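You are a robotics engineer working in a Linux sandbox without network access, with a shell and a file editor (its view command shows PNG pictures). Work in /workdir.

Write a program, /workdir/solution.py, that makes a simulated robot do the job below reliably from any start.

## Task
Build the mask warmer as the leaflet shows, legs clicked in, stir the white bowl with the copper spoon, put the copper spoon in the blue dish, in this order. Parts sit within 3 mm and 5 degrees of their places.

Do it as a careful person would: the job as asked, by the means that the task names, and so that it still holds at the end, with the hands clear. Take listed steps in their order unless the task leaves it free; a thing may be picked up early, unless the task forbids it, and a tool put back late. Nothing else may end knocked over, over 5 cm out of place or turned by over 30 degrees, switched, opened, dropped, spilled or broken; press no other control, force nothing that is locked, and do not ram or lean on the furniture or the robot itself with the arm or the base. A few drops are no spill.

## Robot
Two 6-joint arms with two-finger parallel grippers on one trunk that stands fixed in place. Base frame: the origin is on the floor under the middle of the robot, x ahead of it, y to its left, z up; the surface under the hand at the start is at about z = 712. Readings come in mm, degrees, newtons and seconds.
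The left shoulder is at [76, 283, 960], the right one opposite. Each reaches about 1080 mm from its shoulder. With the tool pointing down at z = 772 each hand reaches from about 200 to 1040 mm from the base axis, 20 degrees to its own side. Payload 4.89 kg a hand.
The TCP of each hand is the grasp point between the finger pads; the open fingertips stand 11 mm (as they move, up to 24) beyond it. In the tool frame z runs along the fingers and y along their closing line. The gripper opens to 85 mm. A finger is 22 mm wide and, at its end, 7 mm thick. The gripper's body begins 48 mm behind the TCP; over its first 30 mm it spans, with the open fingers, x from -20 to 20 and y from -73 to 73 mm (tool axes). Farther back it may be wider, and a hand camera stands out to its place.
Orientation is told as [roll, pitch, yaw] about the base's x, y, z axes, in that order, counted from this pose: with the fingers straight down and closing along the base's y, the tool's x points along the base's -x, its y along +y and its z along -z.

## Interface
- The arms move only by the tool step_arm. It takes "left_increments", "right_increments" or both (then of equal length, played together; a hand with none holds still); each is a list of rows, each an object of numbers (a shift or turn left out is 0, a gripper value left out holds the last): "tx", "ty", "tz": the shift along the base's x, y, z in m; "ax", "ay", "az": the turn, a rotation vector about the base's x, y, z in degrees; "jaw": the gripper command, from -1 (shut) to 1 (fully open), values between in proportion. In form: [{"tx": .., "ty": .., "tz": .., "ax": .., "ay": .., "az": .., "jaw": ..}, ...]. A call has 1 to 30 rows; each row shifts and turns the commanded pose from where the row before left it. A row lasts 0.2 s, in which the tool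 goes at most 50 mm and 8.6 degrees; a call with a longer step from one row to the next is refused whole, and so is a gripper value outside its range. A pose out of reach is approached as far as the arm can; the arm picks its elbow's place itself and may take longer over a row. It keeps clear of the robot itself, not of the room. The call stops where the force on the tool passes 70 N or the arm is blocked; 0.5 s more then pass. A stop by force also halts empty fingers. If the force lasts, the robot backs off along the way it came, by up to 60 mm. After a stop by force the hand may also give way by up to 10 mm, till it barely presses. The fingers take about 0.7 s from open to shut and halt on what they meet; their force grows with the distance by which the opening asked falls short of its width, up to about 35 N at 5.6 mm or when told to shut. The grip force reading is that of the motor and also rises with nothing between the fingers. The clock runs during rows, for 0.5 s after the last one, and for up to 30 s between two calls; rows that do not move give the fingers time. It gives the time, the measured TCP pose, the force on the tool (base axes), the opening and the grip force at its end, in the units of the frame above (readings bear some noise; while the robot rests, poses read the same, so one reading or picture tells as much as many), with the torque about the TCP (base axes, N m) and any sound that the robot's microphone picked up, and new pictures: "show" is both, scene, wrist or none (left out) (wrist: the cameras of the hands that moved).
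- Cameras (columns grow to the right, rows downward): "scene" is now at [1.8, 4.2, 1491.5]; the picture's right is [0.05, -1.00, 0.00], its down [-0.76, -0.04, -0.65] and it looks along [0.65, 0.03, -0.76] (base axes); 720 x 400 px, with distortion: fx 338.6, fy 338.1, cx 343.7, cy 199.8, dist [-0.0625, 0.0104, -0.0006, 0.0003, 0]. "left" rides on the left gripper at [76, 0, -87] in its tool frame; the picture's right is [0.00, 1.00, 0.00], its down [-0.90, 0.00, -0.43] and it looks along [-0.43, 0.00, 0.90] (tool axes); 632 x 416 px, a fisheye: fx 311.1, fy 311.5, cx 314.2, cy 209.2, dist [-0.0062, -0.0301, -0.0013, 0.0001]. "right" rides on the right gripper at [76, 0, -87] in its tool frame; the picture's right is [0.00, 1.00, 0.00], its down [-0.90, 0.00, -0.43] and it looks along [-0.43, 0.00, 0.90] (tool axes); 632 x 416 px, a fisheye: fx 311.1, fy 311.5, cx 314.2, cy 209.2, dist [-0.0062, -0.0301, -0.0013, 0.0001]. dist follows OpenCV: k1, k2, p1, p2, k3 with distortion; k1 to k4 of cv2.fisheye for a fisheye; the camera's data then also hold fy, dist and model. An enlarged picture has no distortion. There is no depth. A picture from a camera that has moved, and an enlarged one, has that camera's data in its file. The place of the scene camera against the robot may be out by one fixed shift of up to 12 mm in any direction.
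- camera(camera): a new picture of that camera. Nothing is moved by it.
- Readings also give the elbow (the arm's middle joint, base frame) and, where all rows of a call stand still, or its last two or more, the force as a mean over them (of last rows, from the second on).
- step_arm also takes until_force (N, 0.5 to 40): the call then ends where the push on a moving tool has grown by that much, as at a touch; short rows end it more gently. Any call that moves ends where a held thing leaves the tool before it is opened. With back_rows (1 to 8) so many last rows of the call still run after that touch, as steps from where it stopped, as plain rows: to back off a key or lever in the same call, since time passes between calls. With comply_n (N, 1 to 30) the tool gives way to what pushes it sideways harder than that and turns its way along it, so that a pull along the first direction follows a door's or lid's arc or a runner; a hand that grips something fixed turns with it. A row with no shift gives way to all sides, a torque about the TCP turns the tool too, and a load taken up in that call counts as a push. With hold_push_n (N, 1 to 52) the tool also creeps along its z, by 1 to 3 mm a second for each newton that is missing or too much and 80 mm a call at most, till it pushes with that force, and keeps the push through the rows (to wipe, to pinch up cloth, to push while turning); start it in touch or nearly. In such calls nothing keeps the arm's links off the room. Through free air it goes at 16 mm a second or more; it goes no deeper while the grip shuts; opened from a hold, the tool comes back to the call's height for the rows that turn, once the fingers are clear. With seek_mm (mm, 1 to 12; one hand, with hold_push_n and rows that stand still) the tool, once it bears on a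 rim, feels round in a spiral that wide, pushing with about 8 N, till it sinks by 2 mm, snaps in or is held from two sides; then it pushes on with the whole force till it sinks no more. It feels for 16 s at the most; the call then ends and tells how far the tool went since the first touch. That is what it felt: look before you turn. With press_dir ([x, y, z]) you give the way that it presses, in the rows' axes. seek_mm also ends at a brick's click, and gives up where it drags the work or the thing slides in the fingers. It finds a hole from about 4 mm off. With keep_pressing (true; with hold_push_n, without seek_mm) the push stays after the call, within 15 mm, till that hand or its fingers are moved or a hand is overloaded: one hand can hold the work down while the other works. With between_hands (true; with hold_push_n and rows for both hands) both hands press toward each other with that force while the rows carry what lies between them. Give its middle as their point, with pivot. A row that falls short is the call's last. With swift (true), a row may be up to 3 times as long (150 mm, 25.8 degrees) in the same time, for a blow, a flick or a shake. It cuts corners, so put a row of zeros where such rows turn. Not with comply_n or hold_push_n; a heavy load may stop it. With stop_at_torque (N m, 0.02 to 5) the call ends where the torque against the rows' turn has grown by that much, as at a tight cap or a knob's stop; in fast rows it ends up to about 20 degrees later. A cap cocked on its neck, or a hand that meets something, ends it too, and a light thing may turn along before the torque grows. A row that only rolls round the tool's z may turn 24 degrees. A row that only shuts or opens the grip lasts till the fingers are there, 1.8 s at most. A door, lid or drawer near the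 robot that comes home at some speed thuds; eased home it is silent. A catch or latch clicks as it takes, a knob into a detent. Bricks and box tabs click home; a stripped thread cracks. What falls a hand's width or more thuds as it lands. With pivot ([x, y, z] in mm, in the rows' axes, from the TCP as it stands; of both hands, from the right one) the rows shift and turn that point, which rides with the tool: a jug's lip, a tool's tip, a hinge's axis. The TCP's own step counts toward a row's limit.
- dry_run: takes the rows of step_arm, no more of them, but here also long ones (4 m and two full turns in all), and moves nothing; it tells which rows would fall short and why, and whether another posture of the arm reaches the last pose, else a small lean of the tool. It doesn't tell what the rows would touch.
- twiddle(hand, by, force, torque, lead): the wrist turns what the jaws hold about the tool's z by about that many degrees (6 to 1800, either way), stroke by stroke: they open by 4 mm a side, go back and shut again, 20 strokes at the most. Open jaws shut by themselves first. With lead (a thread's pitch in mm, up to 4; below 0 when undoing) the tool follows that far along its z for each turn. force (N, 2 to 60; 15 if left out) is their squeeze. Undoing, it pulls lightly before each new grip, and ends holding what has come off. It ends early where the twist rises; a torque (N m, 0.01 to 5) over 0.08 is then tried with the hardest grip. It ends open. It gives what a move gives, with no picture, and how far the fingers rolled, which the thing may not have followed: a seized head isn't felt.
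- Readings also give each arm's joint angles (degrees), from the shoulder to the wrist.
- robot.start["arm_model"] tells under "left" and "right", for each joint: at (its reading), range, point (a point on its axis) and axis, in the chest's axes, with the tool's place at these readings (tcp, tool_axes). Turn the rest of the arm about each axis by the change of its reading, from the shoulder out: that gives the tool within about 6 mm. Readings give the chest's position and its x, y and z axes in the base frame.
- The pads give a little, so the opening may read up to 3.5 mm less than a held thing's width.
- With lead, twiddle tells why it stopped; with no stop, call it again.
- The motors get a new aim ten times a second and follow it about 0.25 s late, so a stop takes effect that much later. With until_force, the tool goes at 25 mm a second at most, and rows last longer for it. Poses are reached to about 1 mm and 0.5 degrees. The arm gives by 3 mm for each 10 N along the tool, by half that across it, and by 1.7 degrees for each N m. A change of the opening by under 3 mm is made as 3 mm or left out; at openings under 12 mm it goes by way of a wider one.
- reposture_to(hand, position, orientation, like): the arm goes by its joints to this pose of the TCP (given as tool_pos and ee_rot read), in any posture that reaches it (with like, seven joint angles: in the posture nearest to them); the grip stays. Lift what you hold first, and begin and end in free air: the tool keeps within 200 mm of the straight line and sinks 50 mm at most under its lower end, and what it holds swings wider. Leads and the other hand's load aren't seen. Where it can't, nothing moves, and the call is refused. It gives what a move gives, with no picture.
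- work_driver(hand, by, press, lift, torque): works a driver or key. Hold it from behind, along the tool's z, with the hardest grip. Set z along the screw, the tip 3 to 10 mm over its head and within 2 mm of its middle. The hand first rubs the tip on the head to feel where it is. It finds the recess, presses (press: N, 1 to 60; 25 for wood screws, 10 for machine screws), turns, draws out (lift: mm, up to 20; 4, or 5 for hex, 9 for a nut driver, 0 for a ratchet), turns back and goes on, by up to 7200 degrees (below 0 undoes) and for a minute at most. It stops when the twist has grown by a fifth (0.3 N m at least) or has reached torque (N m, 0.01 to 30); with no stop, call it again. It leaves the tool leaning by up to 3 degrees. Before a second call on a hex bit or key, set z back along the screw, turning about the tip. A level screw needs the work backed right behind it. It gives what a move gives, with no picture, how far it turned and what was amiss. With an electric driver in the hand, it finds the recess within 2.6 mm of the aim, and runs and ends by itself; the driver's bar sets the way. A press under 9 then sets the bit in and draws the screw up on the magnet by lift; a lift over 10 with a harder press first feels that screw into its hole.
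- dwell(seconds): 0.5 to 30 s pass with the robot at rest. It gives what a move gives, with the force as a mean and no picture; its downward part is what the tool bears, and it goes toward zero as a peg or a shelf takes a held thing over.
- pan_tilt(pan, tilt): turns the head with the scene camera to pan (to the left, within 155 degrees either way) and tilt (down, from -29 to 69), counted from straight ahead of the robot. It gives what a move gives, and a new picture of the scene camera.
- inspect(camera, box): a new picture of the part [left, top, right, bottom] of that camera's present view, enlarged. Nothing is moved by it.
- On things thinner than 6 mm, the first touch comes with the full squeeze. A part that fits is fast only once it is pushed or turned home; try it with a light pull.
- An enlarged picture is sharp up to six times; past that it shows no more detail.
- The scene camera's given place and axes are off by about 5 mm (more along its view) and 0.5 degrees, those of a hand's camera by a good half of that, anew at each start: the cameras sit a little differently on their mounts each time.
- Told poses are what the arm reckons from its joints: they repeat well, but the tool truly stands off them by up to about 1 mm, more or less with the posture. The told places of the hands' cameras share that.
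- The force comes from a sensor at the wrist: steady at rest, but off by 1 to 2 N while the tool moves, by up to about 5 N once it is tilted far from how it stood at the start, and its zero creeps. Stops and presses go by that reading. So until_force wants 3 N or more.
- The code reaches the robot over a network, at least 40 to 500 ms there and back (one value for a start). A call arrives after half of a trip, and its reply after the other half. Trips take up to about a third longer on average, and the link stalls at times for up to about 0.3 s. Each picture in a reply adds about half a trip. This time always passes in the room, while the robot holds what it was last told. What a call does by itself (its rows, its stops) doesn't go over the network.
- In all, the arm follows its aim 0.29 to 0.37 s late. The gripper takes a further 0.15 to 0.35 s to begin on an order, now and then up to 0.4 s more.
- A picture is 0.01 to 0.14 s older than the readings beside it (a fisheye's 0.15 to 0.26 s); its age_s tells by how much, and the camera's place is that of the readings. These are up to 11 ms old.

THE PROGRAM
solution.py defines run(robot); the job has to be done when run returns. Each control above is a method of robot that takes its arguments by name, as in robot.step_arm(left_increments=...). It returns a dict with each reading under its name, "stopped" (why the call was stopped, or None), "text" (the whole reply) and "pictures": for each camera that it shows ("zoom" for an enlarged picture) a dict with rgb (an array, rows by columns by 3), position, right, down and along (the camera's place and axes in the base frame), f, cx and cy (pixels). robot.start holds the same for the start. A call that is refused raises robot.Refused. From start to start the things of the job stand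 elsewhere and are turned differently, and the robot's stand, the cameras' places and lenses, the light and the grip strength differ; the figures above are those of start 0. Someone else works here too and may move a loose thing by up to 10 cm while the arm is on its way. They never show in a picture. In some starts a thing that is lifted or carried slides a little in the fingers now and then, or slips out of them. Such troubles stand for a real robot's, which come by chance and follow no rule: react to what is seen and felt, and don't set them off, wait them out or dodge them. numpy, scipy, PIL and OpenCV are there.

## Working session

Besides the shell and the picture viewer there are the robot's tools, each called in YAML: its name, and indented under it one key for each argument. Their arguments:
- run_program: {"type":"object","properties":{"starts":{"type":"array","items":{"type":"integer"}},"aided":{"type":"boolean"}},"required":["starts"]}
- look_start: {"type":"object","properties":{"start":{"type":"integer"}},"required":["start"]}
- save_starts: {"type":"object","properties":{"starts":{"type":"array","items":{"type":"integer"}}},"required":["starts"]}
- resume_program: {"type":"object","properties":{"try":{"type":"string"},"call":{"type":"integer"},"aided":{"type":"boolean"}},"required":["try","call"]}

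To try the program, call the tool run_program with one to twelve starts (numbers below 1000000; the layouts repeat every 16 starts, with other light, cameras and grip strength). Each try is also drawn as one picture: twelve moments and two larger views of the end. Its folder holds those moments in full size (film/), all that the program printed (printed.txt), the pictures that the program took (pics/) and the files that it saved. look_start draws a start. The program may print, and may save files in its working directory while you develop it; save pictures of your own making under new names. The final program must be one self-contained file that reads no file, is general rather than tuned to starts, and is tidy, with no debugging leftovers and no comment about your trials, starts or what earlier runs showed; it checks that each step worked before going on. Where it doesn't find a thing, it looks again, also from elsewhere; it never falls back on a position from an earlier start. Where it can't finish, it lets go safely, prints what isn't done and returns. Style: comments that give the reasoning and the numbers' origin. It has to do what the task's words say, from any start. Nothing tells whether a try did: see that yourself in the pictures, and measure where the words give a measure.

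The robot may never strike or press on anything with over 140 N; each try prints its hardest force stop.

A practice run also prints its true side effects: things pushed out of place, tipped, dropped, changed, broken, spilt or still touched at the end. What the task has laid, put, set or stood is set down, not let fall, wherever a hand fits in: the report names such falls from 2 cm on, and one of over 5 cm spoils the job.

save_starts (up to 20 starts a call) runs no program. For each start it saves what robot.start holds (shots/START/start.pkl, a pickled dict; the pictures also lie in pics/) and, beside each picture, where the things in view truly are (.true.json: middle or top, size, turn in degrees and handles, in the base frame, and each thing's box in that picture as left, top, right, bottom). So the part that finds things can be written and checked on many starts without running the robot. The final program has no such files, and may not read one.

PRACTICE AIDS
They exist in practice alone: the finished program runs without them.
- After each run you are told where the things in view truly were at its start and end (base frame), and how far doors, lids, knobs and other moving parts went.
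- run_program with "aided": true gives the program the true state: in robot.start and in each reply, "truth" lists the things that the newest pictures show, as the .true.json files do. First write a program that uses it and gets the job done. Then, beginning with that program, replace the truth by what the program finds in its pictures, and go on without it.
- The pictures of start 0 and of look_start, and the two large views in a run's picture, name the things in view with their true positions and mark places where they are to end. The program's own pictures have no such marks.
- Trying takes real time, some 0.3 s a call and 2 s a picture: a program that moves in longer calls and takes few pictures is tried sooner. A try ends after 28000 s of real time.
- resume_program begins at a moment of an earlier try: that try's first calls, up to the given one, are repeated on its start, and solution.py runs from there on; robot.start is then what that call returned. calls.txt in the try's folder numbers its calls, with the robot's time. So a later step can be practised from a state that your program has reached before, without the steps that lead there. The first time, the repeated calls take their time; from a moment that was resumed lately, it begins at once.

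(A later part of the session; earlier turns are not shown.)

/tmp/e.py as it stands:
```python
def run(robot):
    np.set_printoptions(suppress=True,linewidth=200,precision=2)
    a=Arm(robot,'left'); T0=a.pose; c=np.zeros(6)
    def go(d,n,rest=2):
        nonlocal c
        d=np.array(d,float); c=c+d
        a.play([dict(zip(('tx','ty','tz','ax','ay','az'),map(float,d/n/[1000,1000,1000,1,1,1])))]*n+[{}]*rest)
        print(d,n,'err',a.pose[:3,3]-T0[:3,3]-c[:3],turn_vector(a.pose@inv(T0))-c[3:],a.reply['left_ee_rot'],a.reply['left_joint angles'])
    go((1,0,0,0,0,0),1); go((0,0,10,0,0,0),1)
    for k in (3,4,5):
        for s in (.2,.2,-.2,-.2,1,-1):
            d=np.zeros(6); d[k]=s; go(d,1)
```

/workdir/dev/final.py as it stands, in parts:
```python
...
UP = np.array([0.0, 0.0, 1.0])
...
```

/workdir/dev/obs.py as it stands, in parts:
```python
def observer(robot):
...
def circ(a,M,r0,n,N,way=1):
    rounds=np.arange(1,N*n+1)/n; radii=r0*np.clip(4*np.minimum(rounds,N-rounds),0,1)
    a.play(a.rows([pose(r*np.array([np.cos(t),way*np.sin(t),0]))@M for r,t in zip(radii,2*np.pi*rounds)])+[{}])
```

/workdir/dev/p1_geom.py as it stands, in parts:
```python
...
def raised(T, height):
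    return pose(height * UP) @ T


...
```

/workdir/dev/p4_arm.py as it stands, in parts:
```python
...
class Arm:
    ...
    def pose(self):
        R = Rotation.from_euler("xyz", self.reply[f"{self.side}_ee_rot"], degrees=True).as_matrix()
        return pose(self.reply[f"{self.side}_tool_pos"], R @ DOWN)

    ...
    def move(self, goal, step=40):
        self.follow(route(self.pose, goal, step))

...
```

```bash
cd /workdir/dev; cat p6_job.py; cat dbg.py build.sh
```

```text
# ------------------------------------------------------------------ grips

def pinch(point, yaw, lean, width, depth=0.0):
    """The hand with the middle of its pads, depth behind the fingertips, over a point. It is raised
    with the lean, so that the lowest corner of the open fingertips is at that point's height."""
    R = tool(yaw, lean)
    tip = np.add(point, abs(R[2, :2]) @ (11, 16) * UP) + depth * (R[:, 2] - R[2, 2] * UP)
    return pose(tip - fingertip(width) * R[:, 2], R)


class Hold:
    """How a part is taken: the opening that shows it is held, the opening to come and go with,
    and the hand's poses in the part's frame, each with a cost. With feel, the fingertips go
    down till they touch."""

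    def __init__(self, width, gap, grips, feel=False):
        self.width, self.gap, self.grips, self.feel = width, gap, grips, feel


YAWS = range(0, 360, 15)


def round_hold(width, height):
    """Across an upright cylinder, with the fingertips at this height."""
    return Hold(width, width + 24, [((lean / 12) ** 2, pinch((0, 0, height), yaw, (0, lean), width, 8))
                                    for yaw in YAWS for lean in (0, -10, 10, -20, 20, -30)])


def wall_pinch(radius, z, yaw, lean, depth=0.0):
    """Astride a round wall, on the side of the hand's y that the radius's sign gives."""
    return pinch(turn(yaw * UP) @ (0, radius, z), yaw, lean, 5, depth)


HOLDS = {
    # The fingertips end 3 mm over the base once the cup is in its recess, which is 13 mm deep.
    CUP: round_hold(48, 16),
    # Likewise over the cup's rim, which is 26 mm over its floor.
    CANDLE: round_hold(38, 28.5),
    # Low enough for the whole pad to lie on the leg.
    LEG: round_hold(14, 42),
    # By its ring, away from the corners, where the pins come through. The ring is only 13 mm high,
    # so the fingertips stand on the plate and help to keep it level. It has 16 facets, and the corner
    # between two should lie on the deep side of a leaning pad: that makes the 6 degrees.
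    PLATE: Hold(5, 20, [((lean / 10) ** 2, wall_pinch(55.7 * side, 5, yaw + 6 * side * np.sign(lean), (0, lean), 6))
                        for yaw in np.arange(0, 360, 22.5) if yaw % 90 != 45
                        for side in (-1, 1) for lean in range(-21, 22, 7)], feel=True),
    # By its wall, 24 mm deep. The wall and the lip flare by 13 degrees; with the fingers at that
    # slant the bowl hangs level.
    BOWL: Hold(7, 30, [((lean / 8) ** 2, wall_pinch(53.5 * side, 37.5, yaw, (-13 * side, lean)))
                       for yaw in YAWS for side in (-1, 1) for lean in (0, -10, 10)]),
    # By the edges of its handle, where that arches off the table. Fingers that point toward the
    # spoon's bowl leave less to turn for stirring, and the camera is best on that side, where it
    # sees the tip. Beside the built warmer the hand leans sideways to keep its knuckles off the plate.
    SPOON: Hold(7, 18, [(cost + (side / 7) ** 2 + (24 - lean) / 12, pinch((-20, 0, 0), yaw, (side, way * lean), 7, 6))
                        for cost, yaw, way in ((0, 180, 1), (8, 0, -1))
                        for side in range(-25, 26, 5) for lean in (24, 12, 0)], feel=True),
}


def strain(T):
    """What a pose of the hand costs. With the last joint near 0 the camera is on the robot's
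    side, away from the leaflet. There must be reach to spare for coming down from above."""
    return (posture(T)[2] / 70) ** 2 if within_reach(T) and within_reach(raised(T, 110)) else np.inf


def about(T, point, axis):
    """The freedom to turn about an axis through a point, for a shape at T."""
    return np.concatenate([np.cross(np.radians(axis), T[:3, 3] - point), axis])


class Seat:
    """Where a part belongs: the poses that it may have on another thing, into which it sinks by depth."""

    def __init__(self, support, poses, depth):
        self.support, self.poses, self.depth = support, poses, depth


def turns(x, y, z, step=15):
    return [flat(x, y, z, yaw) for yaw in range(0, 360, step)]


# ------------------------------------------------------------------ the job

class Job(Cell):
    def __init__(self, robot):
        super().__init__(robot)
        self.origin = None
        self.stirred = 0

    def plan(self, thing, seat):
        """The easiest grip on a thing, and the way round in which it is then seated. A thing that
        is in the hand keeps its grip."""
        hold, held = HOLDS[thing.shape], thing is self.load
        grips = [(0, inv(thing.local))] if held else [
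            (cost + strain(thing.pose @ grip), grip) for cost, grip in hold.grips]
        plans = [(cost + strain(seat.support.pose @ local @ grip), grip, local)
                 for cost, grip in grips if cost < np.inf for local in seat.poses]
        for cost, grip, local in sorted(plans, key=lambda p: p[0]):
            if (cost < np.inf and self.clear(seat.support.pose @ local @ grip, hold.gap, [thing, seat.support])
                    and (held or self.clear(thing.pose @ grip, hold.gap, [thing, thing.support]))):
                return grip, local
        raise Trouble(f"there is no room to handle the {thing.shape.name}")

    def pick(self, thing, seat):
        arm, hold = self.arm, HOLDS[thing.shape]
        self.locate(thing)
        grip, _ = self.plan(thing, seat)
        arm.open(hold.gap)
        lift = thing.top + 15 - apply(thing.pose @ grip, hand_points(hold.gap))[:, 2].min()
        self.travel(raised(thing.pose @ grip, lift))
        if not self.confirm(thing):
            raise Trouble(f"the {thing.shape.name} is no longer there")
        goal = thing.pose @ grip
        arm.move(raised(goal, lift))
        if not arm.lower(raised(goal, 4 if hold.feel else 0), 4, 7) and hold.feel:
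            arm.lower(raised(goal, -4), 1.5, 3.5)
        if abs(arm.pose[2, 3] - goal[2, 3]) > 3:
            raise Trouble(f"the fingers did not get down around the {thing.shape.name}")
        if not self.confirm(thing) or apart(thing.pose @ grip, arm.pose) > 3:
            raise Trouble(f"the {thing.shape.name} is not between the fingers")
        arm.open(0)
        # The pads give, so the opening may read up to 3.5 mm short.
        if not -3.5 < arm.gap - hold.width < 4:
            arm.open(hold.gap)
            raise Trouble(f"the fingers did not shut on the {thing.shape.name}")
        self.origin = Thing(thing.shape, thing.pose, thing.support)
        thing.put(thing.pose, arm)
        # Shutting has drawn it to the middle between the pads.
        thing.local[1, 3] = inv(grip)[1, 3]
        arm.move(raised(arm.pose, 30), 6)
        self.check_load()

    def holding(self):
        return self.load and self.arm.gap > HOLDS[self.load.shape].width / 2

    def check_load(self):
        """Measures how the load sits in the fingers, where it may have slid or sagged."""
        thing, hand = self.load, self.arm.pose
        if not self.holding():
            raise Trouble(f"the {thing.shape.name} has slipped out")
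        T, pads = thing.pose, apply(hand, (0, 0, fingertip(self.arm.gap) - 8))
        x, y, z = hand[:3, :3].T
        sag = 3 if thing.shape in (PLATE, BOWL, SPOON) else 0.5
        freedom = [(*(size * axis), 0, 0, 0) for size, axis in ((0.6, x), (0.5, y), (2, UP))]
        freedom += [about(T, pads, axis) for axis in (sag * x, 3 * y, 0.4 * sag * z)]
        view = self.look(thing.middle, thing.shape.radius + thing.shape.height / 2)
        T = self.recognise(view, thing, wide_fit(view, thing.shape, T, freedom), freedom, (1,))
        if T is None:
            raise Trouble(f"the {thing.shape.name} is not in the fingers as it was taken")
        print('   in hand', thing.shape.name, (T[:3,3]-thing.pose[:3,3]).round(1), turn_vector(T@inv(thing.pose))@hand[:3,:3], 'w', self.arm.gap) #DBG
        thing.put(T, self.arm)

    def bring(self, support, local, clearance):
        """Carries the load over a place given in the support's frame, that far above all that
        stands there, and measures both from there."""
        for _ in range(4):
            place = support.pose @ local
            top = max(t.top for t in self.things if t is not self.load and apart(t.pose, place) < 80)
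            lift = top + clearance - apply(place, self.load.shape.points)[:, 2].min()
            self.travel(raised(place @ inv(self.load.local), lift))
            if not self.confirm(support):
                self.locate(support)
                continue
            self.check_load()
            if norm(turn_vector(self.load.pose @ inv(support.pose @ local))) < 3:
                return
        raise Trouble(f"the {self.load.shape.name} could not be brought over its place")

    def line_up(self, place, above):
        """Brings the load exactly over a place. The arm's aim goes in steps of a millimetre and
        half a degree, so what the first move leaves is made up in whole millimetres."""
        arm = self.arm
        arm.move(raised(place @ inv(self.load.local), above), 12)
        miss = np.round(0.9 * (place - self.load.pose)[:2, 3])
        if miss.any():
            arm.move(pose((*miss, 0)) @ arm.pose)

    def click_in(self, place):
        """Pushes a leg home. A light push first sinks a foot that is in its hole, which is 11 mm
        deep. Only one that stays high gets the spiral, which from inside would drag the base about."""
        arm = self.arm
        clicked = arm.push(12)
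        if not clicked and self.load.pose[2, 3] - place[2, 3] > 6:
            arm.ease_off()
            clicked = arm.push(30, seek_mm=4)
        for force in (30, 42):
            if not clicked and self.load.pose[2, 3] - place[2, 3] < 6:
                clicked = arm.push(force)
        arm.ease_off()
        if not clicked:
            raise Trouble("the leg did not click")

    def let_go(self, T, support):
        thing = self.load
        self.arm.open(HOLDS[thing.shape].gap)
        thing.put(T, support)
        self.arm.move(raised(self.arm.pose, 45), 20)

    def set_down(self, seat):
        arm, thing = self.arm, self.load
        _, local = self.plan(thing, seat)
        self.bring(seat.support, local, 15)
        place = seat.support.pose @ local
        self.line_up(place, seat.depth + 5)
        arm.lower(raised(arm.pose, place[2, 3] - thing.pose[2, 3] - 3), 2, 4)
        if thing.shape is LEG:
            self.click_in(place)
        elif thing.pose[2, 3] - place[2, 3] > 3:
            arm.push(8, seek_mm=4)
            arm.ease_off()
        if thing.shape is not LEG and thing.pose[2, 3] - place[2, 3] > 3:
            raise Trouble(f"the {thing.shape.name} did not go into its place")
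        self.let_go(place, seat.support)

    def check_seated(self, thing):
        place = thing.pose
        self.arm.open(85)
        self.travel(self.viewpoint(thing.middle, 230))
        view = self.look(thing.middle, thing.shape.radius + 40)
        T = self.recognise(view, thing, place, np.diag([2, 2, 1, 2, 2, 2 if thing.shape.period else 0]))
        if T is None or norm(T[:3, 3] - place[:3, 3]) > 3 or tilt(T) > 4:
            raise Trouble(f"the {thing.shape.name} does not sit in its place")
        thing.seen_at(flat(*T[:2, 3], place[2, 3], heading(T[:, 0])))

    def put(self, thing, seat):
        if not self.load:
            self.pick(thing, seat)
        self.set_down(seat)
        self.check_seated(thing)

    def stir(self, spoon, bowl, rest):
        arm = self.arm
        if not self.load:
            self.locate(rest.support)
            self.pick(spoon, rest)
        # The spoon stands at 62 degrees with its tip 9 mm over the bowl's underside, which is 4 mm
        # over its floor and 13 mm deep in the oil. The tip is 9 mm off the middle, as the handle
        # slants the other way.
        upright = pose((9, 0, 9), turn((0, 62, 0))) @ pose(-SPOON_SIDE[-1] * (1, 0, 1))
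        _, local = self.plan(spoon, Seat(bowl, [T @ upright for T in turns(0, 0, 0)], 0))
        self.bring(bowl, local, 15)
        middle = bowl.pose @ local @ inv(spoon.local)
        arm.move(raised(middle, 70))
        if arm.lower(middle, 4, 4):
            raise Trouble("the spoon did not get down into the bowl")
        # The bowl's floor is 47 mm in radius and the spoon 33 mm wide, which leaves 6 mm to the wall.
        rounds = np.arange(1, 4 * 15 + 1) / 15
        radii = 24 * np.clip(2 * np.minimum(rounds, 4 - rounds), 0, 1)
        for _ in range(3):
            arm.follow([pose(r * np.array([np.cos(a), np.sin(a), 0])) @ middle for r, a in zip(radii, 2 * np.pi * rounds)])
            self.check_load()
        arm.move(raised(middle, 70), 12)

    def survey(self):
        Arm(self.robot, "right").move(pose(PARK["right"], tool(-30)))
        overview = self.overview()
        self.things = [Thing(shape, self.guesses(overview, shape)[0])
                       for shape in (BASE, CUP, CANDLE, BLOCK, PLATE, BOWL, SPOON, DISH)]
        block = self.things[3]
        self.things += [Thing(LEG, block.pose @ flat(*slot, 9), block) for slot in SLOTS]

    def measure(self, base):
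        self.locate(base)
        self.feel_table(base)
        self.calibrate(base)

    def recover(self):
        """Gets the hand back into free air after a trouble."""
        self.arm.ease_off()
        if self.load and not self.holding():
            thing = self.load
            if apart(thing.pose, self.origin.pose) < 20:
                thing.put(self.origin.pose, self.origin.support)
            else:
                thing.put(flat(*thing.pose[:2, 3], self.table), None)
        self.arm.move(raised(self.arm.pose, 30), 10)

    def attempt(self, step, *args):
        for _ in range(4):
            try:
                return step(*args)
            except Trouble:
                self.recover()
        raise Trouble("gave up")

    def work(self):
        self.survey()
        base, cup, candle, block, plate, bowl, spoon, dish, *legs = self.things
        self.attempt(self.measure, base)
        self.attempt(self.put, cup, Seat(base, turns(0, 0, 7), 13))
        self.attempt(self.put, candle, Seat(cup, turns(0, 0, 4), 26))
        sockets = sorted(SOCKETS, key=lambda s: -norm(apply(base.pose, (*s, 0)) - SHOULDER))
        for leg, socket in zip(sorted(legs, key=lambda leg: norm(leg.pose[:3, 3] - SHOULDER)), sockets):
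            self.attempt(self.put, leg, Seat(base, turns(*socket, 9.5), 11))
        self.attempt(self.put, plate, Seat(base, turns(0, 0, 86, 90), 12))
        self.attempt(self.put, bowl, Seat(plate, turns(0, 0, 5), 14))
        # The dish's floor is 3 mm thick.
        rest = Seat(dish, turns(0, 0, 3, 180), 12)
        self.attempt(self.stir, spoon, bowl, rest)
        self.attempt(self.put, spoon, rest)
        self.check_seated(bowl)
        self.travel(pose(PARK["left"], tool(0)))
        print("done")


def run(robot):
    Job(robot).work()


# ===== development only
import time, os, pickle, traceback
_J=[None]; _n=[0]; _log=[]
def _t(): return f"[{_J[0].robot._t:.0f}s c{_J[0].robot._c}]"
def _p(T): return f"({T[0,3]:.1f},{T[1,3]:.1f},{T[2,3]:.1f} y{heading(T[:,0]):.1f} t{tilt(T):.1f})"
def _draw(v,sh,T,others):
    im=np.uint8(v.picture['rgb'])[...,::-1].copy()
    m=edge_matches(v,sh,T,1.0,others)
    if len(m[0]):
        px=v.project(apply(T,m[0])); ok=m[3]&(abs(((px-m[1])*m[2]).sum(1))<max(1.2,.5/v.pixel(T[:3,3])))
        for p,k in zip(px,ok): cv2.circle(im,tuple(np.int32(p*4)),4,(0,255,0) if k else (255,0,255),-1,cv2.LINE_AA,2)
    return im
_rec=Cell.recognise
def _recognise(self,view,thing,T,freedom,*a,**k):
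    import sys
    who=sys._getframe(1).f_code.co_name
    r=_rec(self,view,thing,T,freedom,*a,**k); others=self.solids(but=[thing])
    F=r if r is not None else fit(view,thing.shape,T,freedom,others)
    sh,c=agreement(view,thing.shape,F,others); _n[0]+=1
    print(_t(),f"#{_n[0]} {who} {thing.shape.name} {'ok' if r is not None else 'NO'} {_p(F)} d={(F[:3,3]-T[:3,3]).round(1)} r={turn_vector(F@inv(T)).round(1)} ag={sh:.2f}/{c} col={colour_share(view,thing.shape,F,others):.2f}")
    cv2.imwrite(f"ov{_n[0]:03d}.jpg",_draw(view,thing.shape,F,others))
    pickle.dump(dict(picture=dict(view.picture,rgb=cv2.imencode('.jpg',np.uint8(view.picture['rgb']),[1,97])[1]),camera=view.camera,hand=self.arm.pose,gap=self.arm.gap,name=thing.shape.name,T=T,F=F,freedom=np.array(freedom,float),things=[(t.shape.name,t.pose) for t in self.things if t is not thing]),open(f"rec{_n[0]:03d}.pkl",'wb'))
    return r
Cell.recognise=_recognise
_init=Trouble.__init__
def _tinit(self,*a): _init(self,*a); print(_t(),'TROUBLE',str(a[0])[:330])
Trouble.__init__=_tinit
def _wrap(cls,name,after):
    f=getattr(cls,name)
    def g(self,*a,**k):
        r=f(self,*a,**k); print(_t(),name,after(self,r,*a)); return r
    setattr(cls,name,g)
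_wrap(Cell,'calibrate',lambda s,r,*a:(s.mount_error.round(2),_p(a[0].pose)))
_wrap(Cell,'feel_table',lambda s,r,*a:round(s.table,2))
_wrap(Job,'plan',lambda s,r,th,su,*a:(th.shape.name,'pick',np.round(posture(th.pose@r[0])),'lean',round(180-tilt(th.pose@r[0])),'place',np.round(posture(su.support.pose@r[1]@r[0]))))
_wrap(Job,'line_up',lambda s,r,pl,*a:(s.load.pose[:3,3]-pl[:3,3]).round(2))
_wrap(Arm,'lower',lambda s,r,g,*a:(r,(s.pose[:3,3]-g[:3,3]).round(1),s.reply['left_ft_force'],_p(_J[0].load.pose) if _J[0].load else ''))
_wrap(Arm,'ease_off',lambda s,r:(s.reply['left_tool_pos'],s.reply['left_ft_force']))
class _Robot:
    def __init__(s,r): s._r=r; s._t=0; s._c=0; s.start=r.start; s.Refused=r.Refused
    def __getattr__(s,n):
        f=getattr(s._r,n)
        def g(**k):
            r=f(**k); s._c+=1; s._t=r.get('time_s',s._t)
            if n=='step_arm':
                ex=[l[:260] for l in r['text'].split('\n') if not l.startswith(('left','right','time_s','chest','head pan','truth')) and 'the force on the tool changed' not in l and l.strip()]
                rows=k.get('left_increments',[{}])
                if ex or 'hold_push_n' in k or rows[0].get('jaw')==-1: print(_t(),'   ',r['left_tool_pos'],'w',r['left_grip_width'],'g',r['left_grip_force'],'F',r['left_ft_force'],ex)
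            return r
        return g
_jinit=Job.__init__
def _ji(self,robot): _J[0]=self; _jinit(self,robot)
Job.__init__=_ji
_run=run
def run(robot):
    import sys,io,contextlib
    np.set_printoptions(suppress=True,precision=1,linewidth=200)
    t0=time.process_time(); out=io.StringIO()
    with contextlib.redirect_stdout(out):
        try: _run(_Robot(robot))
        except Exception: print(traceback.format_exc()[-900:])
    open('log.txt','w').write(out.getvalue())
    L=out.getvalue().strip().split('\n')
    print('cpu',round(time.process_time()-t0),[l.replace('TROUBLE ','')[:75] for l in L if 'TROUBLE' in l][:7],'|',L[-1][:100])
#!/bin/sh
cd /workdir/dev
cat p1_geom.py p2_shapes.py p3_vision.py p4_arm.py p5_world.py p6_job.py > all.py
grep -v '#DBG' all.py > final.py
if [ "$1" = final ]; then cp final.py ../solution.py; else cat all.py dbg.py > ../solution.py; fi
python -c "import time;t=time.time();exec(open('/workdir/solution.py').read());print('ok',round(time.time()-t,1))"
```

```bash
cd /workdir/dev; cat obs.py e.py blob.py; cat mont.py; cat ../runs/028_start0/tags.txt; cat ../runs/028_start0/printed.txt | head -60
```

```text
def observer(robot):
    a=Arm(robot,'left'); b=Arm(robot,'right'); k=[0]; C=np.array([765,-4,825.])
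    R=tool(62,(0,-10)); G=pose(C-R@(np.array([-.43,0,.9])*270+(76,0,-87)),R)
    # plain straight move for the right arm
    S=b.pose; n=20; rv=turn_vector(G@inv(S))
    b.play(b.rows([pose(S[:3,3]+(G[:3,3]+(0,0,90)-S[:3,3])*i/n,turn(rv*i/n)@S[:3,:3]) for i in range(1,n+1)]+[raised(G,60),raised(G,30),G])+[{},{}])
    v=View(robot.camera(camera='right')['pictures']['right']); x,y=v.project(C).astype(int).tolist()
    def shot(tag=''):
        r=robot.inspect(camera='right',box=[x-70,y-70,x+70,y+70]); v=View(r['pictures']['zoom'])
        t=np.arange(-50,50,.5); g=np.stack([*np.meshgrid(t,t),np.zeros((200,200))],-1)+C
        im=sample(np.float32(v.picture['rgb']),v.project(g)); cv2.imwrite(f's{k[0]:02d}.png',np.uint8(im[...,::-1])); open('tags.txt','a').write(f"{round(a.reply['time_s'])} {tag}\n"); k[0]+=1
    return a,shot
def circ(a,M,r0,n,N,way=1):
    rounds=np.arange(1,N*n+1)/n; radii=r0*np.clip(4*np.minimum(rounds,N-rounds),0,1)
    a.play(a.rows([pose(r*np.array([np.cos(t),way*np.sin(t),0]))@M for r,t in zip(radii,2*np.pi*rounds)])+[{}])
def run(robot):
    a,shot=observer(robot); M=a.pose.copy(); shot()
    def floor():
        a.move(raised(M,4)); a.lower(raised(M,-12),0.7,2.5); return a.pose[2,3]-M[2,3]
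    for h,N,k in ((5,3,2),(3,3,2),(1.5,2,3),(0.3,1,6),(0.3,3,4)):
        f=floor(); G=raised(M,f+h); a.move(G)
        for i in range(k): circ(a,G,23,10,N); a.move(G); shot(f'f{f:.1f} z{a.pose[2,3]-M[2,3]:.1f} N{N}')
import cv2,glob,numpy as np,sys
fs=sorted(glob.glob(sys.argv[1]+'/s[0-9]*.png')); ims=[cv2.imread(f).astype(float) for f in fs]
b=cv2.GaussianBlur(ims[0][...,0],(0,0),1.5); yy,xx=np.mgrid[:200,:200]; c=np.hypot(xx-100,yy-100)<45
m=cv2.erode(np.uint8(c&(b>(np.percentile(b[c],20)+np.percentile(b[c],97))/2)),np.ones((7,7)))>0; o=cv2.erode(np.uint8(c&(b<np.percentile(b[c],50))),np.ones((5,5)))>0
for t,i in zip(open(sys.argv[1]+'/tags.txt').read().split('\n'),ims): print(t,round((i[m].mean(0)-i[o].mean(0))[0]/i[o].mean(0)[2],3),end=' | ')
import cv2,numpy as np,sys
# usage: mont.py out cols width files...
out,cols,w=sys.argv[1],int(sys.argv[2]),int(sys.argv[3])
a=[]
for f in sys.argv[4:]:
    im=cv2.imread(f); im=cv2.resize(im,(w,int(im.shape[0]*w/im.shape[1])),interpolation=cv2.INTER_AREA)
    cv2.putText(im,f.split('/')[-1][:-4],(4,14),0,.5,(0,255,0),1); a.append(im)
rows=[]
for i in range(0,len(a),cols):
    r=a[i:i+cols]; h=max(x.shape[0] for x in r)
    r=[np.pad(x,((0,h-x.shape[0]),(0,0),(0,0))) for x in r]+[np.zeros((h,w,3),np.uint8)]*(cols-len(r))
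    rows.append(np.hstack(r))
cv2.imwrite(out,np.vstack(rows))
458 
478 f0.0 z4.9 N3
487 f0.0 z5.3 N3
501 f0.2 z3.1 N3
510 f0.2 z3.4 N3
521 f-0.5 z0.8 N2
528 f-0.5 z1.6 N2
534 f-0.5 z0.7 N2
544 f-2.1 z-2.0 N1
548 f-2.1 z-1.7 N1
552 f-2.1 z-2.2 N1
556 f-2.1 z-2.2 N1
561 f-2.1 z-1.1 N1
565 f-2.1 z-1.6 N1
580 f-4.2 z-3.4 N3
589 f-4.2 z-3.6 N3
598 f-4.2 z-4.0 N3
607 f-4.2 z-3.9 N3
```

```bash
cd /workdir/dev; python mont.py /tmp/m.png 6 300 ../runs/028_start0/s*.png
```

```text
(no output)
```

View /tmp/m.png

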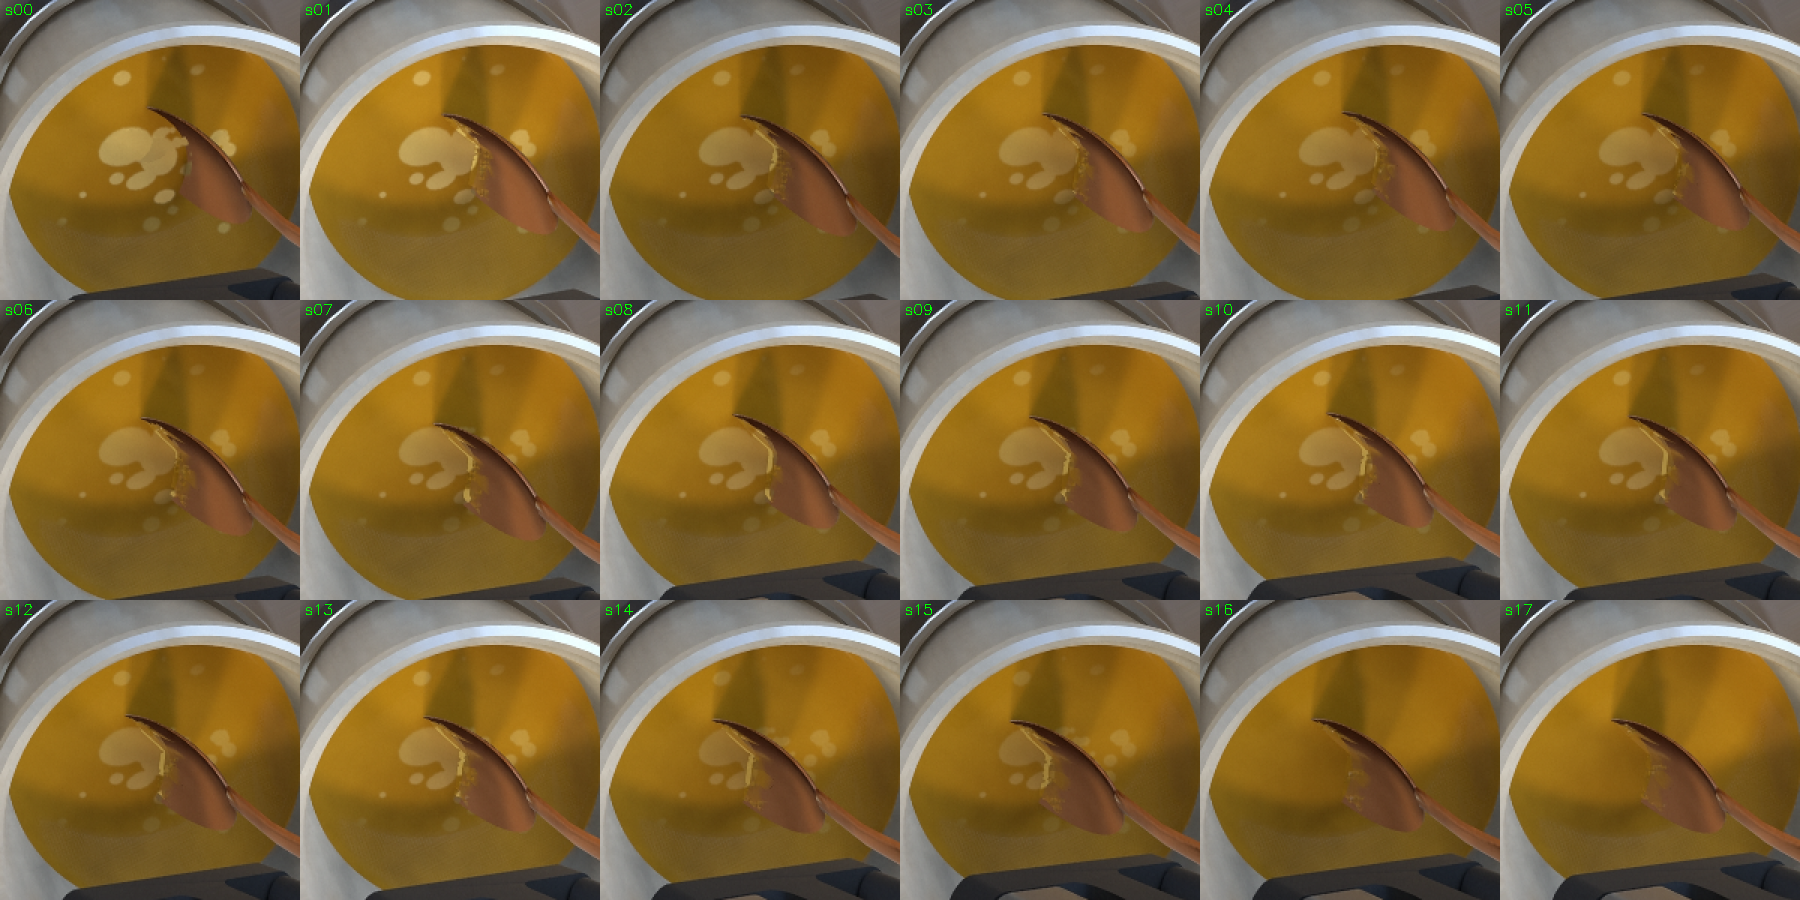

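```bash
cd /workdir/dev; for r in 024 025 026 027 028; do echo "=== $r"; sed -n '/^def run(robot)/,$p' ../runs/${r}_start0/solution.py; python blob.py ../runs/${r}_start0 2>&1 | tail -2; echo; done; sed -n '/^def run(robot)/,$p' ../runs/023_start0/solution.py | head -40
```

```text
=== 024
def run(robot):
    a=Arm(robot,'left'); H=a.pose.copy(); k=[0]
    def shot():
        p=a.pose.copy(); a.move(raised(p,75),15)
        a.move(pose(p[:3,3]+(0,0,120)+p[:3,1]*70-np.array([20,-8,0]),turn(a.pose[:3,1]*25)@a.pose[:3,:3]))
        v=View(robot.camera(camera='left')['pictures']['left']); x,y=v.project(np.array([765,-4,825.])).astype(int).tolist(); y=max(y,70)
        r=robot.inspect(camera='left',box=[x-70,y-70,x+70,y+70]); cv2.imwrite(f's{k[0]}.png',r['pictures']['zoom']['rgb'][...,::-1]); k[0]+=1
        a.move(raised(p,75)); a.move(p,12)
    shot(); M=a.pose.copy()
    for r0,n,N in ((24,15,10),(23,6,20),(23,8,40)):
        rounds=np.arange(1,N*n+1)/n; radii=r0*np.clip(2*np.minimum(rounds,N-rounds),0,1)
        st=a.play(a.rows([pose(r*np.array([np.cos(t),np.sin(t),0]))@M for r,t in zip(radii,2*np.pi*rounds)]))
        a.move(M); shot()
                                             ~^^^
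IndexError: boolean index did not match indexed array along axis 0; size of axis is 632 but size of corresponding boolean axis is 200

=== 025
def run(robot):
    a=Arm(robot,'left'); M=a.pose.copy(); k=[0]; C=np.array([765,-4,825.]); mask=[None]
    def shot(tag):
        a.move(raised(M,75),15)
        R=tool(-20); a.move(pose(C+(0,0,150)-R@(40,75,0),R))
        v=View(robot.camera(camera='left')['pictures']['left']); x,y=v.project(C).astype(int).tolist(); y=max(y,70)
        r=robot.inspect(camera='left',box=[x-70,y-70,x+70,y+70]); v=View(r['pictures']['zoom'])
        t=np.arange(-50,50,.5); g=np.stack([*np.meshgrid(t,t),np.zeros((200,200))],-1)+C
        im=sample(np.float32(v.picture['rgb']),v.project(g)); cv2.imwrite(f's{k[0]:02d}.png',im[...,::-1]); k[0]+=1
        a.move(raised(M,75)); a.move(M,12)
    def circ(r0,n,N,way=1):
        rounds=np.arange(1,N*n+1)/n; radii=r0*np.clip(4*np.minimum(rounds,N-rounds),0,1)
        a.play(a.rows([pose(r*np.array([np.cos(t),way*np.sin(t),0]))@M for r,t in zip(radii,2*np.pi*rounds)])+[{}])
    def strokes(d,N):
        a.play(a.rows([pose(np.array(d)*s)@M for _ in range(N) for s in (.5,1,1,0,-1,-1,-.5)]+[M])+[{}])
    shot('0'); robot.dwell(seconds=30); shot('dwell')
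    circ(24,15,2); shot('')
    circ(24,15,2); shot('')
    circ(24,6,4); shot('')
    circ(24,30,2); shot('')
    strokes(M[:3,1]*24,4); shot('')
    strokes(np.cross(M[:3,1],UP)*24,4); shot('')
    circ(12,10,6); shot('')
    circ(24,10,4,-1); shot('')
                   ~~~~^^^^^^^^^^^^^^^^^^^^^^^^^
FileNotFoundError: [Errno 2] No such file or directory: '../runs/025_start0/tags.txt'

=== 026
def run(robot):
    a=Arm(robot,'left'); M=a.pose.copy(); k=[0]; C=np.array([765,-4,825.]); mask=[None]
    def shot(tag):
        a.move(raised(M,75),15)
        R=tool(-20); a.move(pose(C+(0,0,150)-R@(40,75,0),R))
        v=View(robot.camera(camera='left')['pictures']['left']); x,y=v.project(C).astype(int).tolist(); y=max(y,70)
        r=robot.inspect(camera='left',box=[x-70,y-70,x+70,y+70]); v=View(r['pictures']['zoom'])
        t=np.arange(-50,50,.5); g=np.stack([*np.meshgrid(t,t),np.zeros((200,200))],-1)+C
        im=sample(np.float32(v.picture['rgb']),v.project(g)); cv2.imwrite(f's{k[0]:02d}.png',np.uint8(im[...,::-1])); k[0]+=1
        a.move(raised(M,75)); a.move(M,12)
    def circ(r0,n,N,way=1):
        rounds=np.arange(1,N*n+1)/n; radii=r0*np.clip(4*np.minimum(rounds,N-rounds),0,1)
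        a.play(a.rows([pose(r*np.array([np.cos(t),way*np.sin(t),0]))@M for r,t in zip(radii,2*np.pi*rounds)])+[{}])
    def strokes(d,N):
        a.play(a.rows([pose(np.array(d)*s)@M for _ in range(N) for s in (.5,1,1,0,-1,-1,-.5)]+[M])+[{}])
    shot('0')
    for N in (6,6,6,6,6,10,10,20,30): circ(24,10,N); shot('')
                   ~~~~^^^^^^^^^^^^^^^^^^^^^^^^^
FileNotFoundError: [Errno 2] No such file or directory: '../runs/026_start0/tags.txt'

=== 027
def run(robot):
    a,shot=observer(robot); M=a.pose.copy(); shot()
    for i in range(4):
        robot.dwell(seconds=30); robot.dwell(seconds=30); a.play([{}]); shot('idle')
    for i in range(15): circ(a,M,24,10,4); shot('4 rounds')
458  0.468 | 526 idle 0.464 | 588 idle 0.471 | 651 idle 0.462 | 713 idle 0.462 | 722 4 rounds 0.394 | 732 4 rounds 0.317 | 742 4 rounds 0.319 | 752 4 rounds 0.317 | 761 4 rounds 0.27 | 771 4 rounds 0.21 | 780 4 rounds 0.212 | 790 4 rounds 0.207 | 800 4 rounds 0.21 | 810 4 rounds 0.208 | 819 4 rounds 0.209 | 829 4 rounds 0.205 | 838 4 rounds 0.209 | 849 4 rounds 0.209 | 860 4 rounds 0.207 | 
=== 028
def run(robot):
    a,shot=observer(robot); M=a.pose.copy(); shot()
    def floor():
        a.move(raised(M,4)); a.lower(raised(M,-12),0.7,2.5); return a.pose[2,3]-M[2,3]
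    for h,N,k in ((5,3,2),(3,3,2),(1.5,2,3),(0.3,1,6),(0.3,3,4)):
        f=floor(); G=raised(M,f+h); a.move(G)
        for i in range(k): circ(a,G,23,10,N); a.move(G); shot(f'f{f:.1f} z{a.pose[2,3]-M[2,3]:.1f} N{N}')
458  0.468 | 478 f0.0 z4.9 N3 0.387 | 487 f0.0 z5.3 N3 0.312 | 501 f0.2 z3.1 N3 0.263 | 510 f0.2 z3.4 N3 0.268 | 521 f-0.5 z0.8 N2 0.268 | 528 f-0.5 z1.6 N2 0.265 | 534 f-0.5 z0.7 N2 0.256 | 544 f-2.1 z-2.0 N1 0.266 | 548 f-2.1 z-1.7 N1 0.263 | 552 f-2.1 z-2.2 N1 0.261 | 556 f-2.1 z-2.2 N1 0.264 | 561 f-2.1 z-1.1 N1 0.261 | 565 f-2.1 z-1.6 N1 0.254 | 580 f-4.2 z-3.4 N3 0.172 | 589 f-4.2 z-3.6 N3 0.159 | 598 f-4.2 z-4.0 N3 0.027 | 607 f-4.2 z-3.9 N3 0.029 | 
def run(robot):
    np.set_printoptions(suppress=True,precision=1)
    a=Arm(robot,'left'); H=a.pose.copy(); k=[0]
    def shot():
        p=a.pose.copy(); a.move(raised(p,75),15); a.move(pose((-25,8,-0))@a.pose)
        sc=View(robot.start['pictures']['scene']) if 'scene' in robot.start['pictures'] else None
        a.move(pose(a.pose[:3,3],turn(a.pose[:3,1]*25)@a.pose[:3,:3]))
        r=robot.camera(camera='left'); cv2.imwrite(f's{k[0]}.png',r['pictures']['left']['rgb'][...,::-1]); k[0]+=1
        print([ (t['name'],t['centre'],{q:t[q] for q in t if q not in('name','centre','size','box')}) for t in r['truth'] if t['name'] in('white bowl','copper spoon')])
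        a.move(raised(p,75)); a.move(p,12)
    shot()
    print(a.lower(raised(H,-12),0.5,2.5),a.pose[:3,3]-H[:3,3],a.reply['left_ft_force'])
    a.move(raised(a.pose,1.5)); M=a.pose.copy()
    for r0,n,N in ((24,15,6),(24,6,15),(28,10,12)):
        rounds=np.arange(1,N*n+1)/n; radii=r0*np.clip(2*np.minimum(rounds,N-rounds),0,1)
        st=a.play(a.rows([pose(r*np.array([np.cos(t),np.sin(t),0]))@M for r,t in zip(radii,2*np.pi*rounds)]))
        print(r0,n,N,st,[l for l in a.reply['text'].split('\n') if 'force on the tool' in l or 'heard' in l]); a.move(M); shot()
```

```bash
cd /workdir/dev; cat > e.py <<'E'
def run(robot):
    a,shot=observer(robot); M=a.pose.copy(); shot()
    G=raised(M,6); a.move(G)
    for i in range(12): circ(a,G,23,10,3); a.move(G); shot(f'{3*i+3}')
E
cat > ex.sh <<'E'
cd /workdir/dev; cat p1_geom.py p2_shapes.py p3_vision.py p4_arm.py obs.py e.py > ../solution.py
E
sh ex.sh
```

```text
(no output)
```

resume_program:
  try: "022_start0"
  call: 260

```text
start 0: the program ran to its end; ended at 573 s after 52 calls; force stops 0; side effects: warm spoon is still touched; picture: runs/029_start0/film.png
truly, at the start (base frame, mm): red candle cup middle [580.0, -33.0, 727.0], turned 127.0 degrees; beeswax candle middle [462.0, -5.0, 732.0], turned 83.0 degrees; warming plate middle [963.0, 151.0, 721.0], turned 45.0 degrees; white bowl middle [645.0, -150.0, 744.0], turned -42.0 degrees; brass leg middle [901.0, 318.0, 765.0], turned -69.0 degrees; brass leg middle [854.0, 300.0, 765.0], turned -69.0 degrees; brass leg middle [808.0, 282.0, 765.0], turned -69.0 degrees; brass leg middle [761.0, 264.0, 765.0], turned -69.0 degrees; copper spoon middle [648.0, 102.0, 720.0], turned 61.0 degrees; blue dish top [537.0, -240.0,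 715.0], turned -39.0 degrees; blue dish middle [537.0, -240.0, 719.0], turned -39.0 degrees; flat oil bottle middle [512.0, -389.0, 721.0], turned -55.0 degrees; leaflet middle [995.0, -173.0, 845.0], turned -120.0 degrees; warmer base middle [768.0, -4.0, 722.0], turned -135.0 degrees; wrapped shea bar middle [446.0, -333.0, 722.0], turned -127.0 degrees; second window handle middle [803.0, -652.0, 1077.0], turned to 0.0 degrees (shut 0.0, open 90.0)
truly, at the end (base frame, mm): warming plate middle [765.0, -4.0, 807.0], turned 46.0 degrees; white bowl middle [764.0, -4.0, 835.0], turned -23.0 degrees; brass leg middle [692.0, -5.0, 766.0], turned -105.0 degrees; brass leg middle [764.0, 69.0, 766.0], turned -90.0 degrees; brass leg middle [766.0, -78.0, 766.0], turned -104.0 degrees; copper spoon middle [795.0, -21.0, 895.0], turned 155.0 degrees; blue dish top [537.0, -240.0, 715.0], turned -39.0 degrees; warmer base middle [765.0, -4.0, 722.0], turned -134.0 degrees; leaflet middle [995.0, -173.0, 845.0], turned -120.0 degrees; blue dish middle [537.0, -240.0, 719.0], turned -39.0 degrees; leg block middle [831.0, 291.0, 722.0], turned -159.0 degrees
truly, parts that move: second window handle turns from 0 (shut) to 90 (open) degrees: 0 at the start, 0 to 0 on the way, 0 at the end; pink gift box left side turns from 90 (shut) to 0 (open) degrees: 0 at the start, 0 to 0 on the way, 0 at the end; pink gift box left back ear turns from 90 (shut) to 0 (open) degrees: 0 at the start, 0 to 0 on the way, 0 at the end
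```

```bash
cd /workdir/dev; python blob.py $(ls -d ../runs/* | tail -1)
```

```text
458  0.478 | 474 3 0.388 | 483 6 0.306 | 492 9 0.313 | 501 12 0.26 | 510 15 0.259 | 519 18 0.262 | 528 21 0.261 | 537 24 0.259 | 546 27 0.265 | 555 30 0.26 | 564 33 0.259 | 573 36 0.263 | 
```

```bash
cd /workdir/dev; cat > e.py <<'E'
def run(robot):
    a,shot=observer(robot); M=a.pose.copy(); shot()
    ex=np.cross(M[:3,1],UP); ex*=np.sign(ex@M[:3,2]); ey=np.cross(UP,ex); print(ex)
    def go(h,r,dx,dy,k,way=1):
        G=pose(ex*dx+ey*dy)@raised(M,h); a.move(G)
        for i in range(k): circ(a,G,r,10,4,way); a.move(G); shot(f'h{h} r{r} d{dx},{dy} w{way}')
    go(6,12,-9,0,4)
    go(6,23,0,0,4)
    go(6,23,0,0,3,-1)
    go(6,26,0,0,3)
    go(0,12,-9,0,3)
    go(0,23,0,0,3)
E
sh ex.sh
```

```text
(no output)
```

resume_program:
  try: "022_start0"
  call: 260

```text
start 0: the program ran to its end; ended at 692 s after 90 calls; force stops 0; side effects: warm spoon is still touched; picture: runs/030_start0/film.png
truly, at the start (base frame, mm): red candle cup middle [580.0, -33.0, 727.0], turned 127.0 degrees; beeswax candle middle [462.0, -5.0, 732.0], turned 83.0 degrees; warming plate middle [963.0, 151.0, 721.0], turned 45.0 degrees; white bowl middle [645.0, -150.0, 744.0], turned -42.0 degrees; brass leg middle [901.0, 318.0, 765.0], turned -69.0 degrees; brass leg middle [854.0, 300.0, 765.0], turned -69.0 degrees; brass leg middle [808.0, 282.0, 765.0], turned -69.0 degrees; brass leg middle [761.0, 264.0, 765.0], turned -69.0 degrees; copper spoon middle [648.0, 102.0, 720.0], turned 61.0 degrees; blue dish top [537.0, -240.0, 715.0], turned -39.0 degrees; blue dish middle [537.0, -240.0, 719.0], turned -39.0 degrees; flat oil bottle middle [512.0, -389.0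, 721.0], turned -55.0 degrees; leaflet middle [995.0, -173.0, 845.0], turned -120.0 degrees; warmer base middle [768.0, -4.0, 722.0], turned -135.0 degrees; wrapped shea bar middle [446.0, -333.0, 722.0], turned -127.0 degrees; second window handle middle [803.0, -652.0, 1077.0], turned to 0.0 degrees (shut 0.0, open 90.0)
truly, at the end (base frame, mm): warming plate middle [765.0, -4.0, 807.0], turned 46.0 degrees; white bowl middle [764.0, -4.0, 835.0], turned -23.0 degrees; brass leg middle [692.0, -5.0, 766.0], turned -105.0 degrees; brass leg middle [764.0, 69.0, 766.0], turned -90.0 degrees; brass leg middle [766.0, -78.0, 766.0], turned -104.0 degrees; copper spoon middle [795.0, -21.0, 891.0], turned 154.0 degrees; blue dish top [537.0, -240.0, 715.0], turned -39.0 degrees; warmer base middle [765.0, -4.0, 722.0], turned -134.0 degrees; leaflet middle [995.0, -173.0, 845.0], turned -120.0 degrees; leg block middle [831.0, 291.0, 722.0], turned -159.0 degrees; blue dish middle [537.0, -240.0, 719.0], turned -39.0 degrees
truly, parts that move: second window handle turns from 0 (shut) to 90 (open) degrees: 0 at the start, 0 to 0 on the way, 0 at the end; pink gift box left side turns from 90 (shut) to 0 (open) degrees: 0 at the start, 0 to 0 on the way, 0 at the end; pink gift box left back ear turns from 90 (shut) to 0 (open) degrees: 0 at the start, 0 to 0 on the way, 0 at the end
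[ 0.92484912 -0.37708669  0.        ]
```

```bash
cd /workdir/dev; python blob.py $(ls -d ../runs/* | tail -1)
```

```text
458  0.468 | 476 h6 r12 d-9,0 w1 0.277 | 487 h6 r12 d-9,0 w1 0.301 | 498 h6 r12 d-9,0 w1 0.218 | 509 h6 r12 d-9,0 w1 0.266 | 523 h6 r23 d0,0 w1 0.31 | 534 h6 r23 d0,0 w1 0.257 | 544 h6 r23 d0,0 w1 0.26 | 555 h6 r23 d0,0 w1 0.257 | 568 h6 r23 d0,0 w-1 0.258 | 579 h6 r23 d0,0 w-1 0.261 | 590 h6 r23 d0,0 w-1 0.258 | 602 h6 r26 d0,0 w1 0.258 | 613 h6 r26 d0,0 w1 0.204 | 624 h6 r26 d0,0 w1 0.204 | 636 h0 r12 d-9,0 w1 0.191 | 647 h0 r12 d-9,0 w1 0.191 | 658 h0 r12 d-9,0 w1 0.188 | 670 h0 r23 d0,0 w1 0.208 | 681 h0 r23 d0,0 w1 0.21 | 692 h0 r23 d0,0 w1 0.207 | 
```

```bash
cd /workdir/dev; cat > e.py <<'E'
def run(robot):
    a,shot=observer(robot); M=a.pose.copy(); shot()
    ex=np.cross(M[:3,1],UP); ex*=np.sign(ex@M[:3,2]); ey=np.cross(UP,ex)
    def go(h,r,dx,dy,k,way=1):
        G=pose(ex*dx+ey*dy)@raised(M,h); a.move(G)
        for i in range(k): circ(a,G,r,10,3,way); F=a.reply['left_ft_force']; a.move(G); shot(f'h{h} r{r} d{dx},{dy} z{a.pose[2,3]-M[2,3]:.1f} F{F[2]}')
    go(0,23,0,0,4)
    go(0,23,-6,0,3)
    go(-1,23,0,0,2)
    go(-2,23,0,0,2)
    go(-3,23,0,0,2)
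    go(-4,23,0,0,3)
E
sh ex.sh
```

```text
(no output)
```

resume_program:
  try: "022_start0"
  call: 260

```text
start 0: the program ran to its end; ended at 615 s after 73 calls; force stops 0; side effects: warm spoon is still touched; picture: runs/031_start0/film.png
truly, at the start (base frame, mm): red candle cup middle [580.0, -33.0, 727.0], turned 127.0 degrees; beeswax candle middle [462.0, -5.0, 732.0], turned 83.0 degrees; warming plate middle [963.0, 151.0, 721.0], turned 45.0 degrees; white bowl middle [645.0, -150.0, 744.0], turned -42.0 degrees; brass leg middle [901.0, 318.0, 765.0], turned -69.0 degrees; brass leg middle [854.0, 300.0, 765.0], turned -69.0 degrees; brass leg middle [808.0, 282.0, 765.0], turned -69.0 degrees; brass leg middle [761.0, 264.0, 765.0], turned -69.0 degrees; copper spoon middle [648.0, 102.0, 720.0], turned 61.0 degrees; blue dish top [537.0, -240.0, 715.0], turned -39.0 degrees; blue dish middle [537.0, -240.0, 719.0], turned -39.0 degrees; flat oil bottle middle [512.0, -389.0, 721.0], turned -55.0 degrees; leaflet middle [995.0, -173.0, 845.0], turned -120.0 degrees; warmer base middle [768.0, -4.0, 722.0], turned -135.0 degrees; wrapped shea bar middle [446.0, -333.0, 722.0], turned -127.0 degrees; second window handle middle [803.0, -652.0, 1077.0], turned to 0.0 degrees (shut 0.0, open 90.0)
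truly, at the end (base frame, mm): warming plate middle [765.0, -4.0, 807.0], turned 46.0 degrees; white bowl middle [764.0, -4.0, 835.0], turned -23.0 degrees; brass leg middle [692.0, -5.0, 766.0], turned -105.0 degrees; brass leg middle [764.0, 69.0, 766.0], turned -90.0 degrees; brass leg middle [766.0, -78.0, 766.0], turned -104.0 degrees; copper spoon middle [792.0, -19.0, 888.0], turned 151.0 degrees; blue dish top [537.0, -240.0, 715.0], turned -39.0 degrees; warmer base middle [765.0, -4.0, 722.0], turned -134.0 degrees; leaflet middle [995.0, -173.0, 845.0], turned -120.0 degrees; leg block middle [831.0, 291.0, 722.0], turned -159.0 degrees; blue dish middle [537.0, -240.0, 719.0], turned -39.0 degrees
truly, parts that move: second window handle turns from 0 (shut) to 90 (open) degrees: 0 at the start, 0 to 0 on the way, 0 at the end; pink gift box left side turns from 90 (shut) to 0 (open) degrees: 0 at the start, 0 to 0 on the way, 0 at the end; pink gift box left back ear turns from 90 (shut) to 0 (open) degrees: 0 at the start, 0 to 0 on the way, 0 at the end
```

```bash
cd /workdir/dev; python blob.py $(ls -d ../runs/* | tail -1)
```

```text
458  0.465 | 474 h0 r23 d0,0 z-0.3 F-1.2 0.4 | 483 h0 r23 d0,0 z0.2 F-1.2 0.321 | 492 h0 r23 d0,0 z-0.3 F-0.4 0.323 | 501 h0 r23 d0,0 z-0.3 F-0.9 0.321 | 512 h0 r23 d-6,0 z2.2 F-6.3 0.206 | 520 h0 r23 d-6,0 z-0.1 F-1.8 0.181 | 529 h0 r23 d-6,0 z0.1 F-2.2 0.189 | 540 h-1 r23 d0,0 z-1.2 F-1.5 0.208 | 548 h-1 r23 d0,0 z-1.2 F-1.6 0.212 | 559 h-2 r23 d0,0 z-2.2 F-1.3 0.211 | 568 h-2 r23 d0,0 z-1.9 F-1.7 0.208 | 578 h-3 r23 d0,0 z-3.1 F-1.7 0.202 | 587 h-3 r23 d0,0 z-3.0 F-1.2 0.202 | 597 h-4 r23 d0,0 z-3.6 F-0.8 0.195 | 606 h-4 r23 d0,0 z-4.1 F-1.4 -0.003 | 615 h-4 r23 d0,0 z-4.1 F-1.1 0.0 | 
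```

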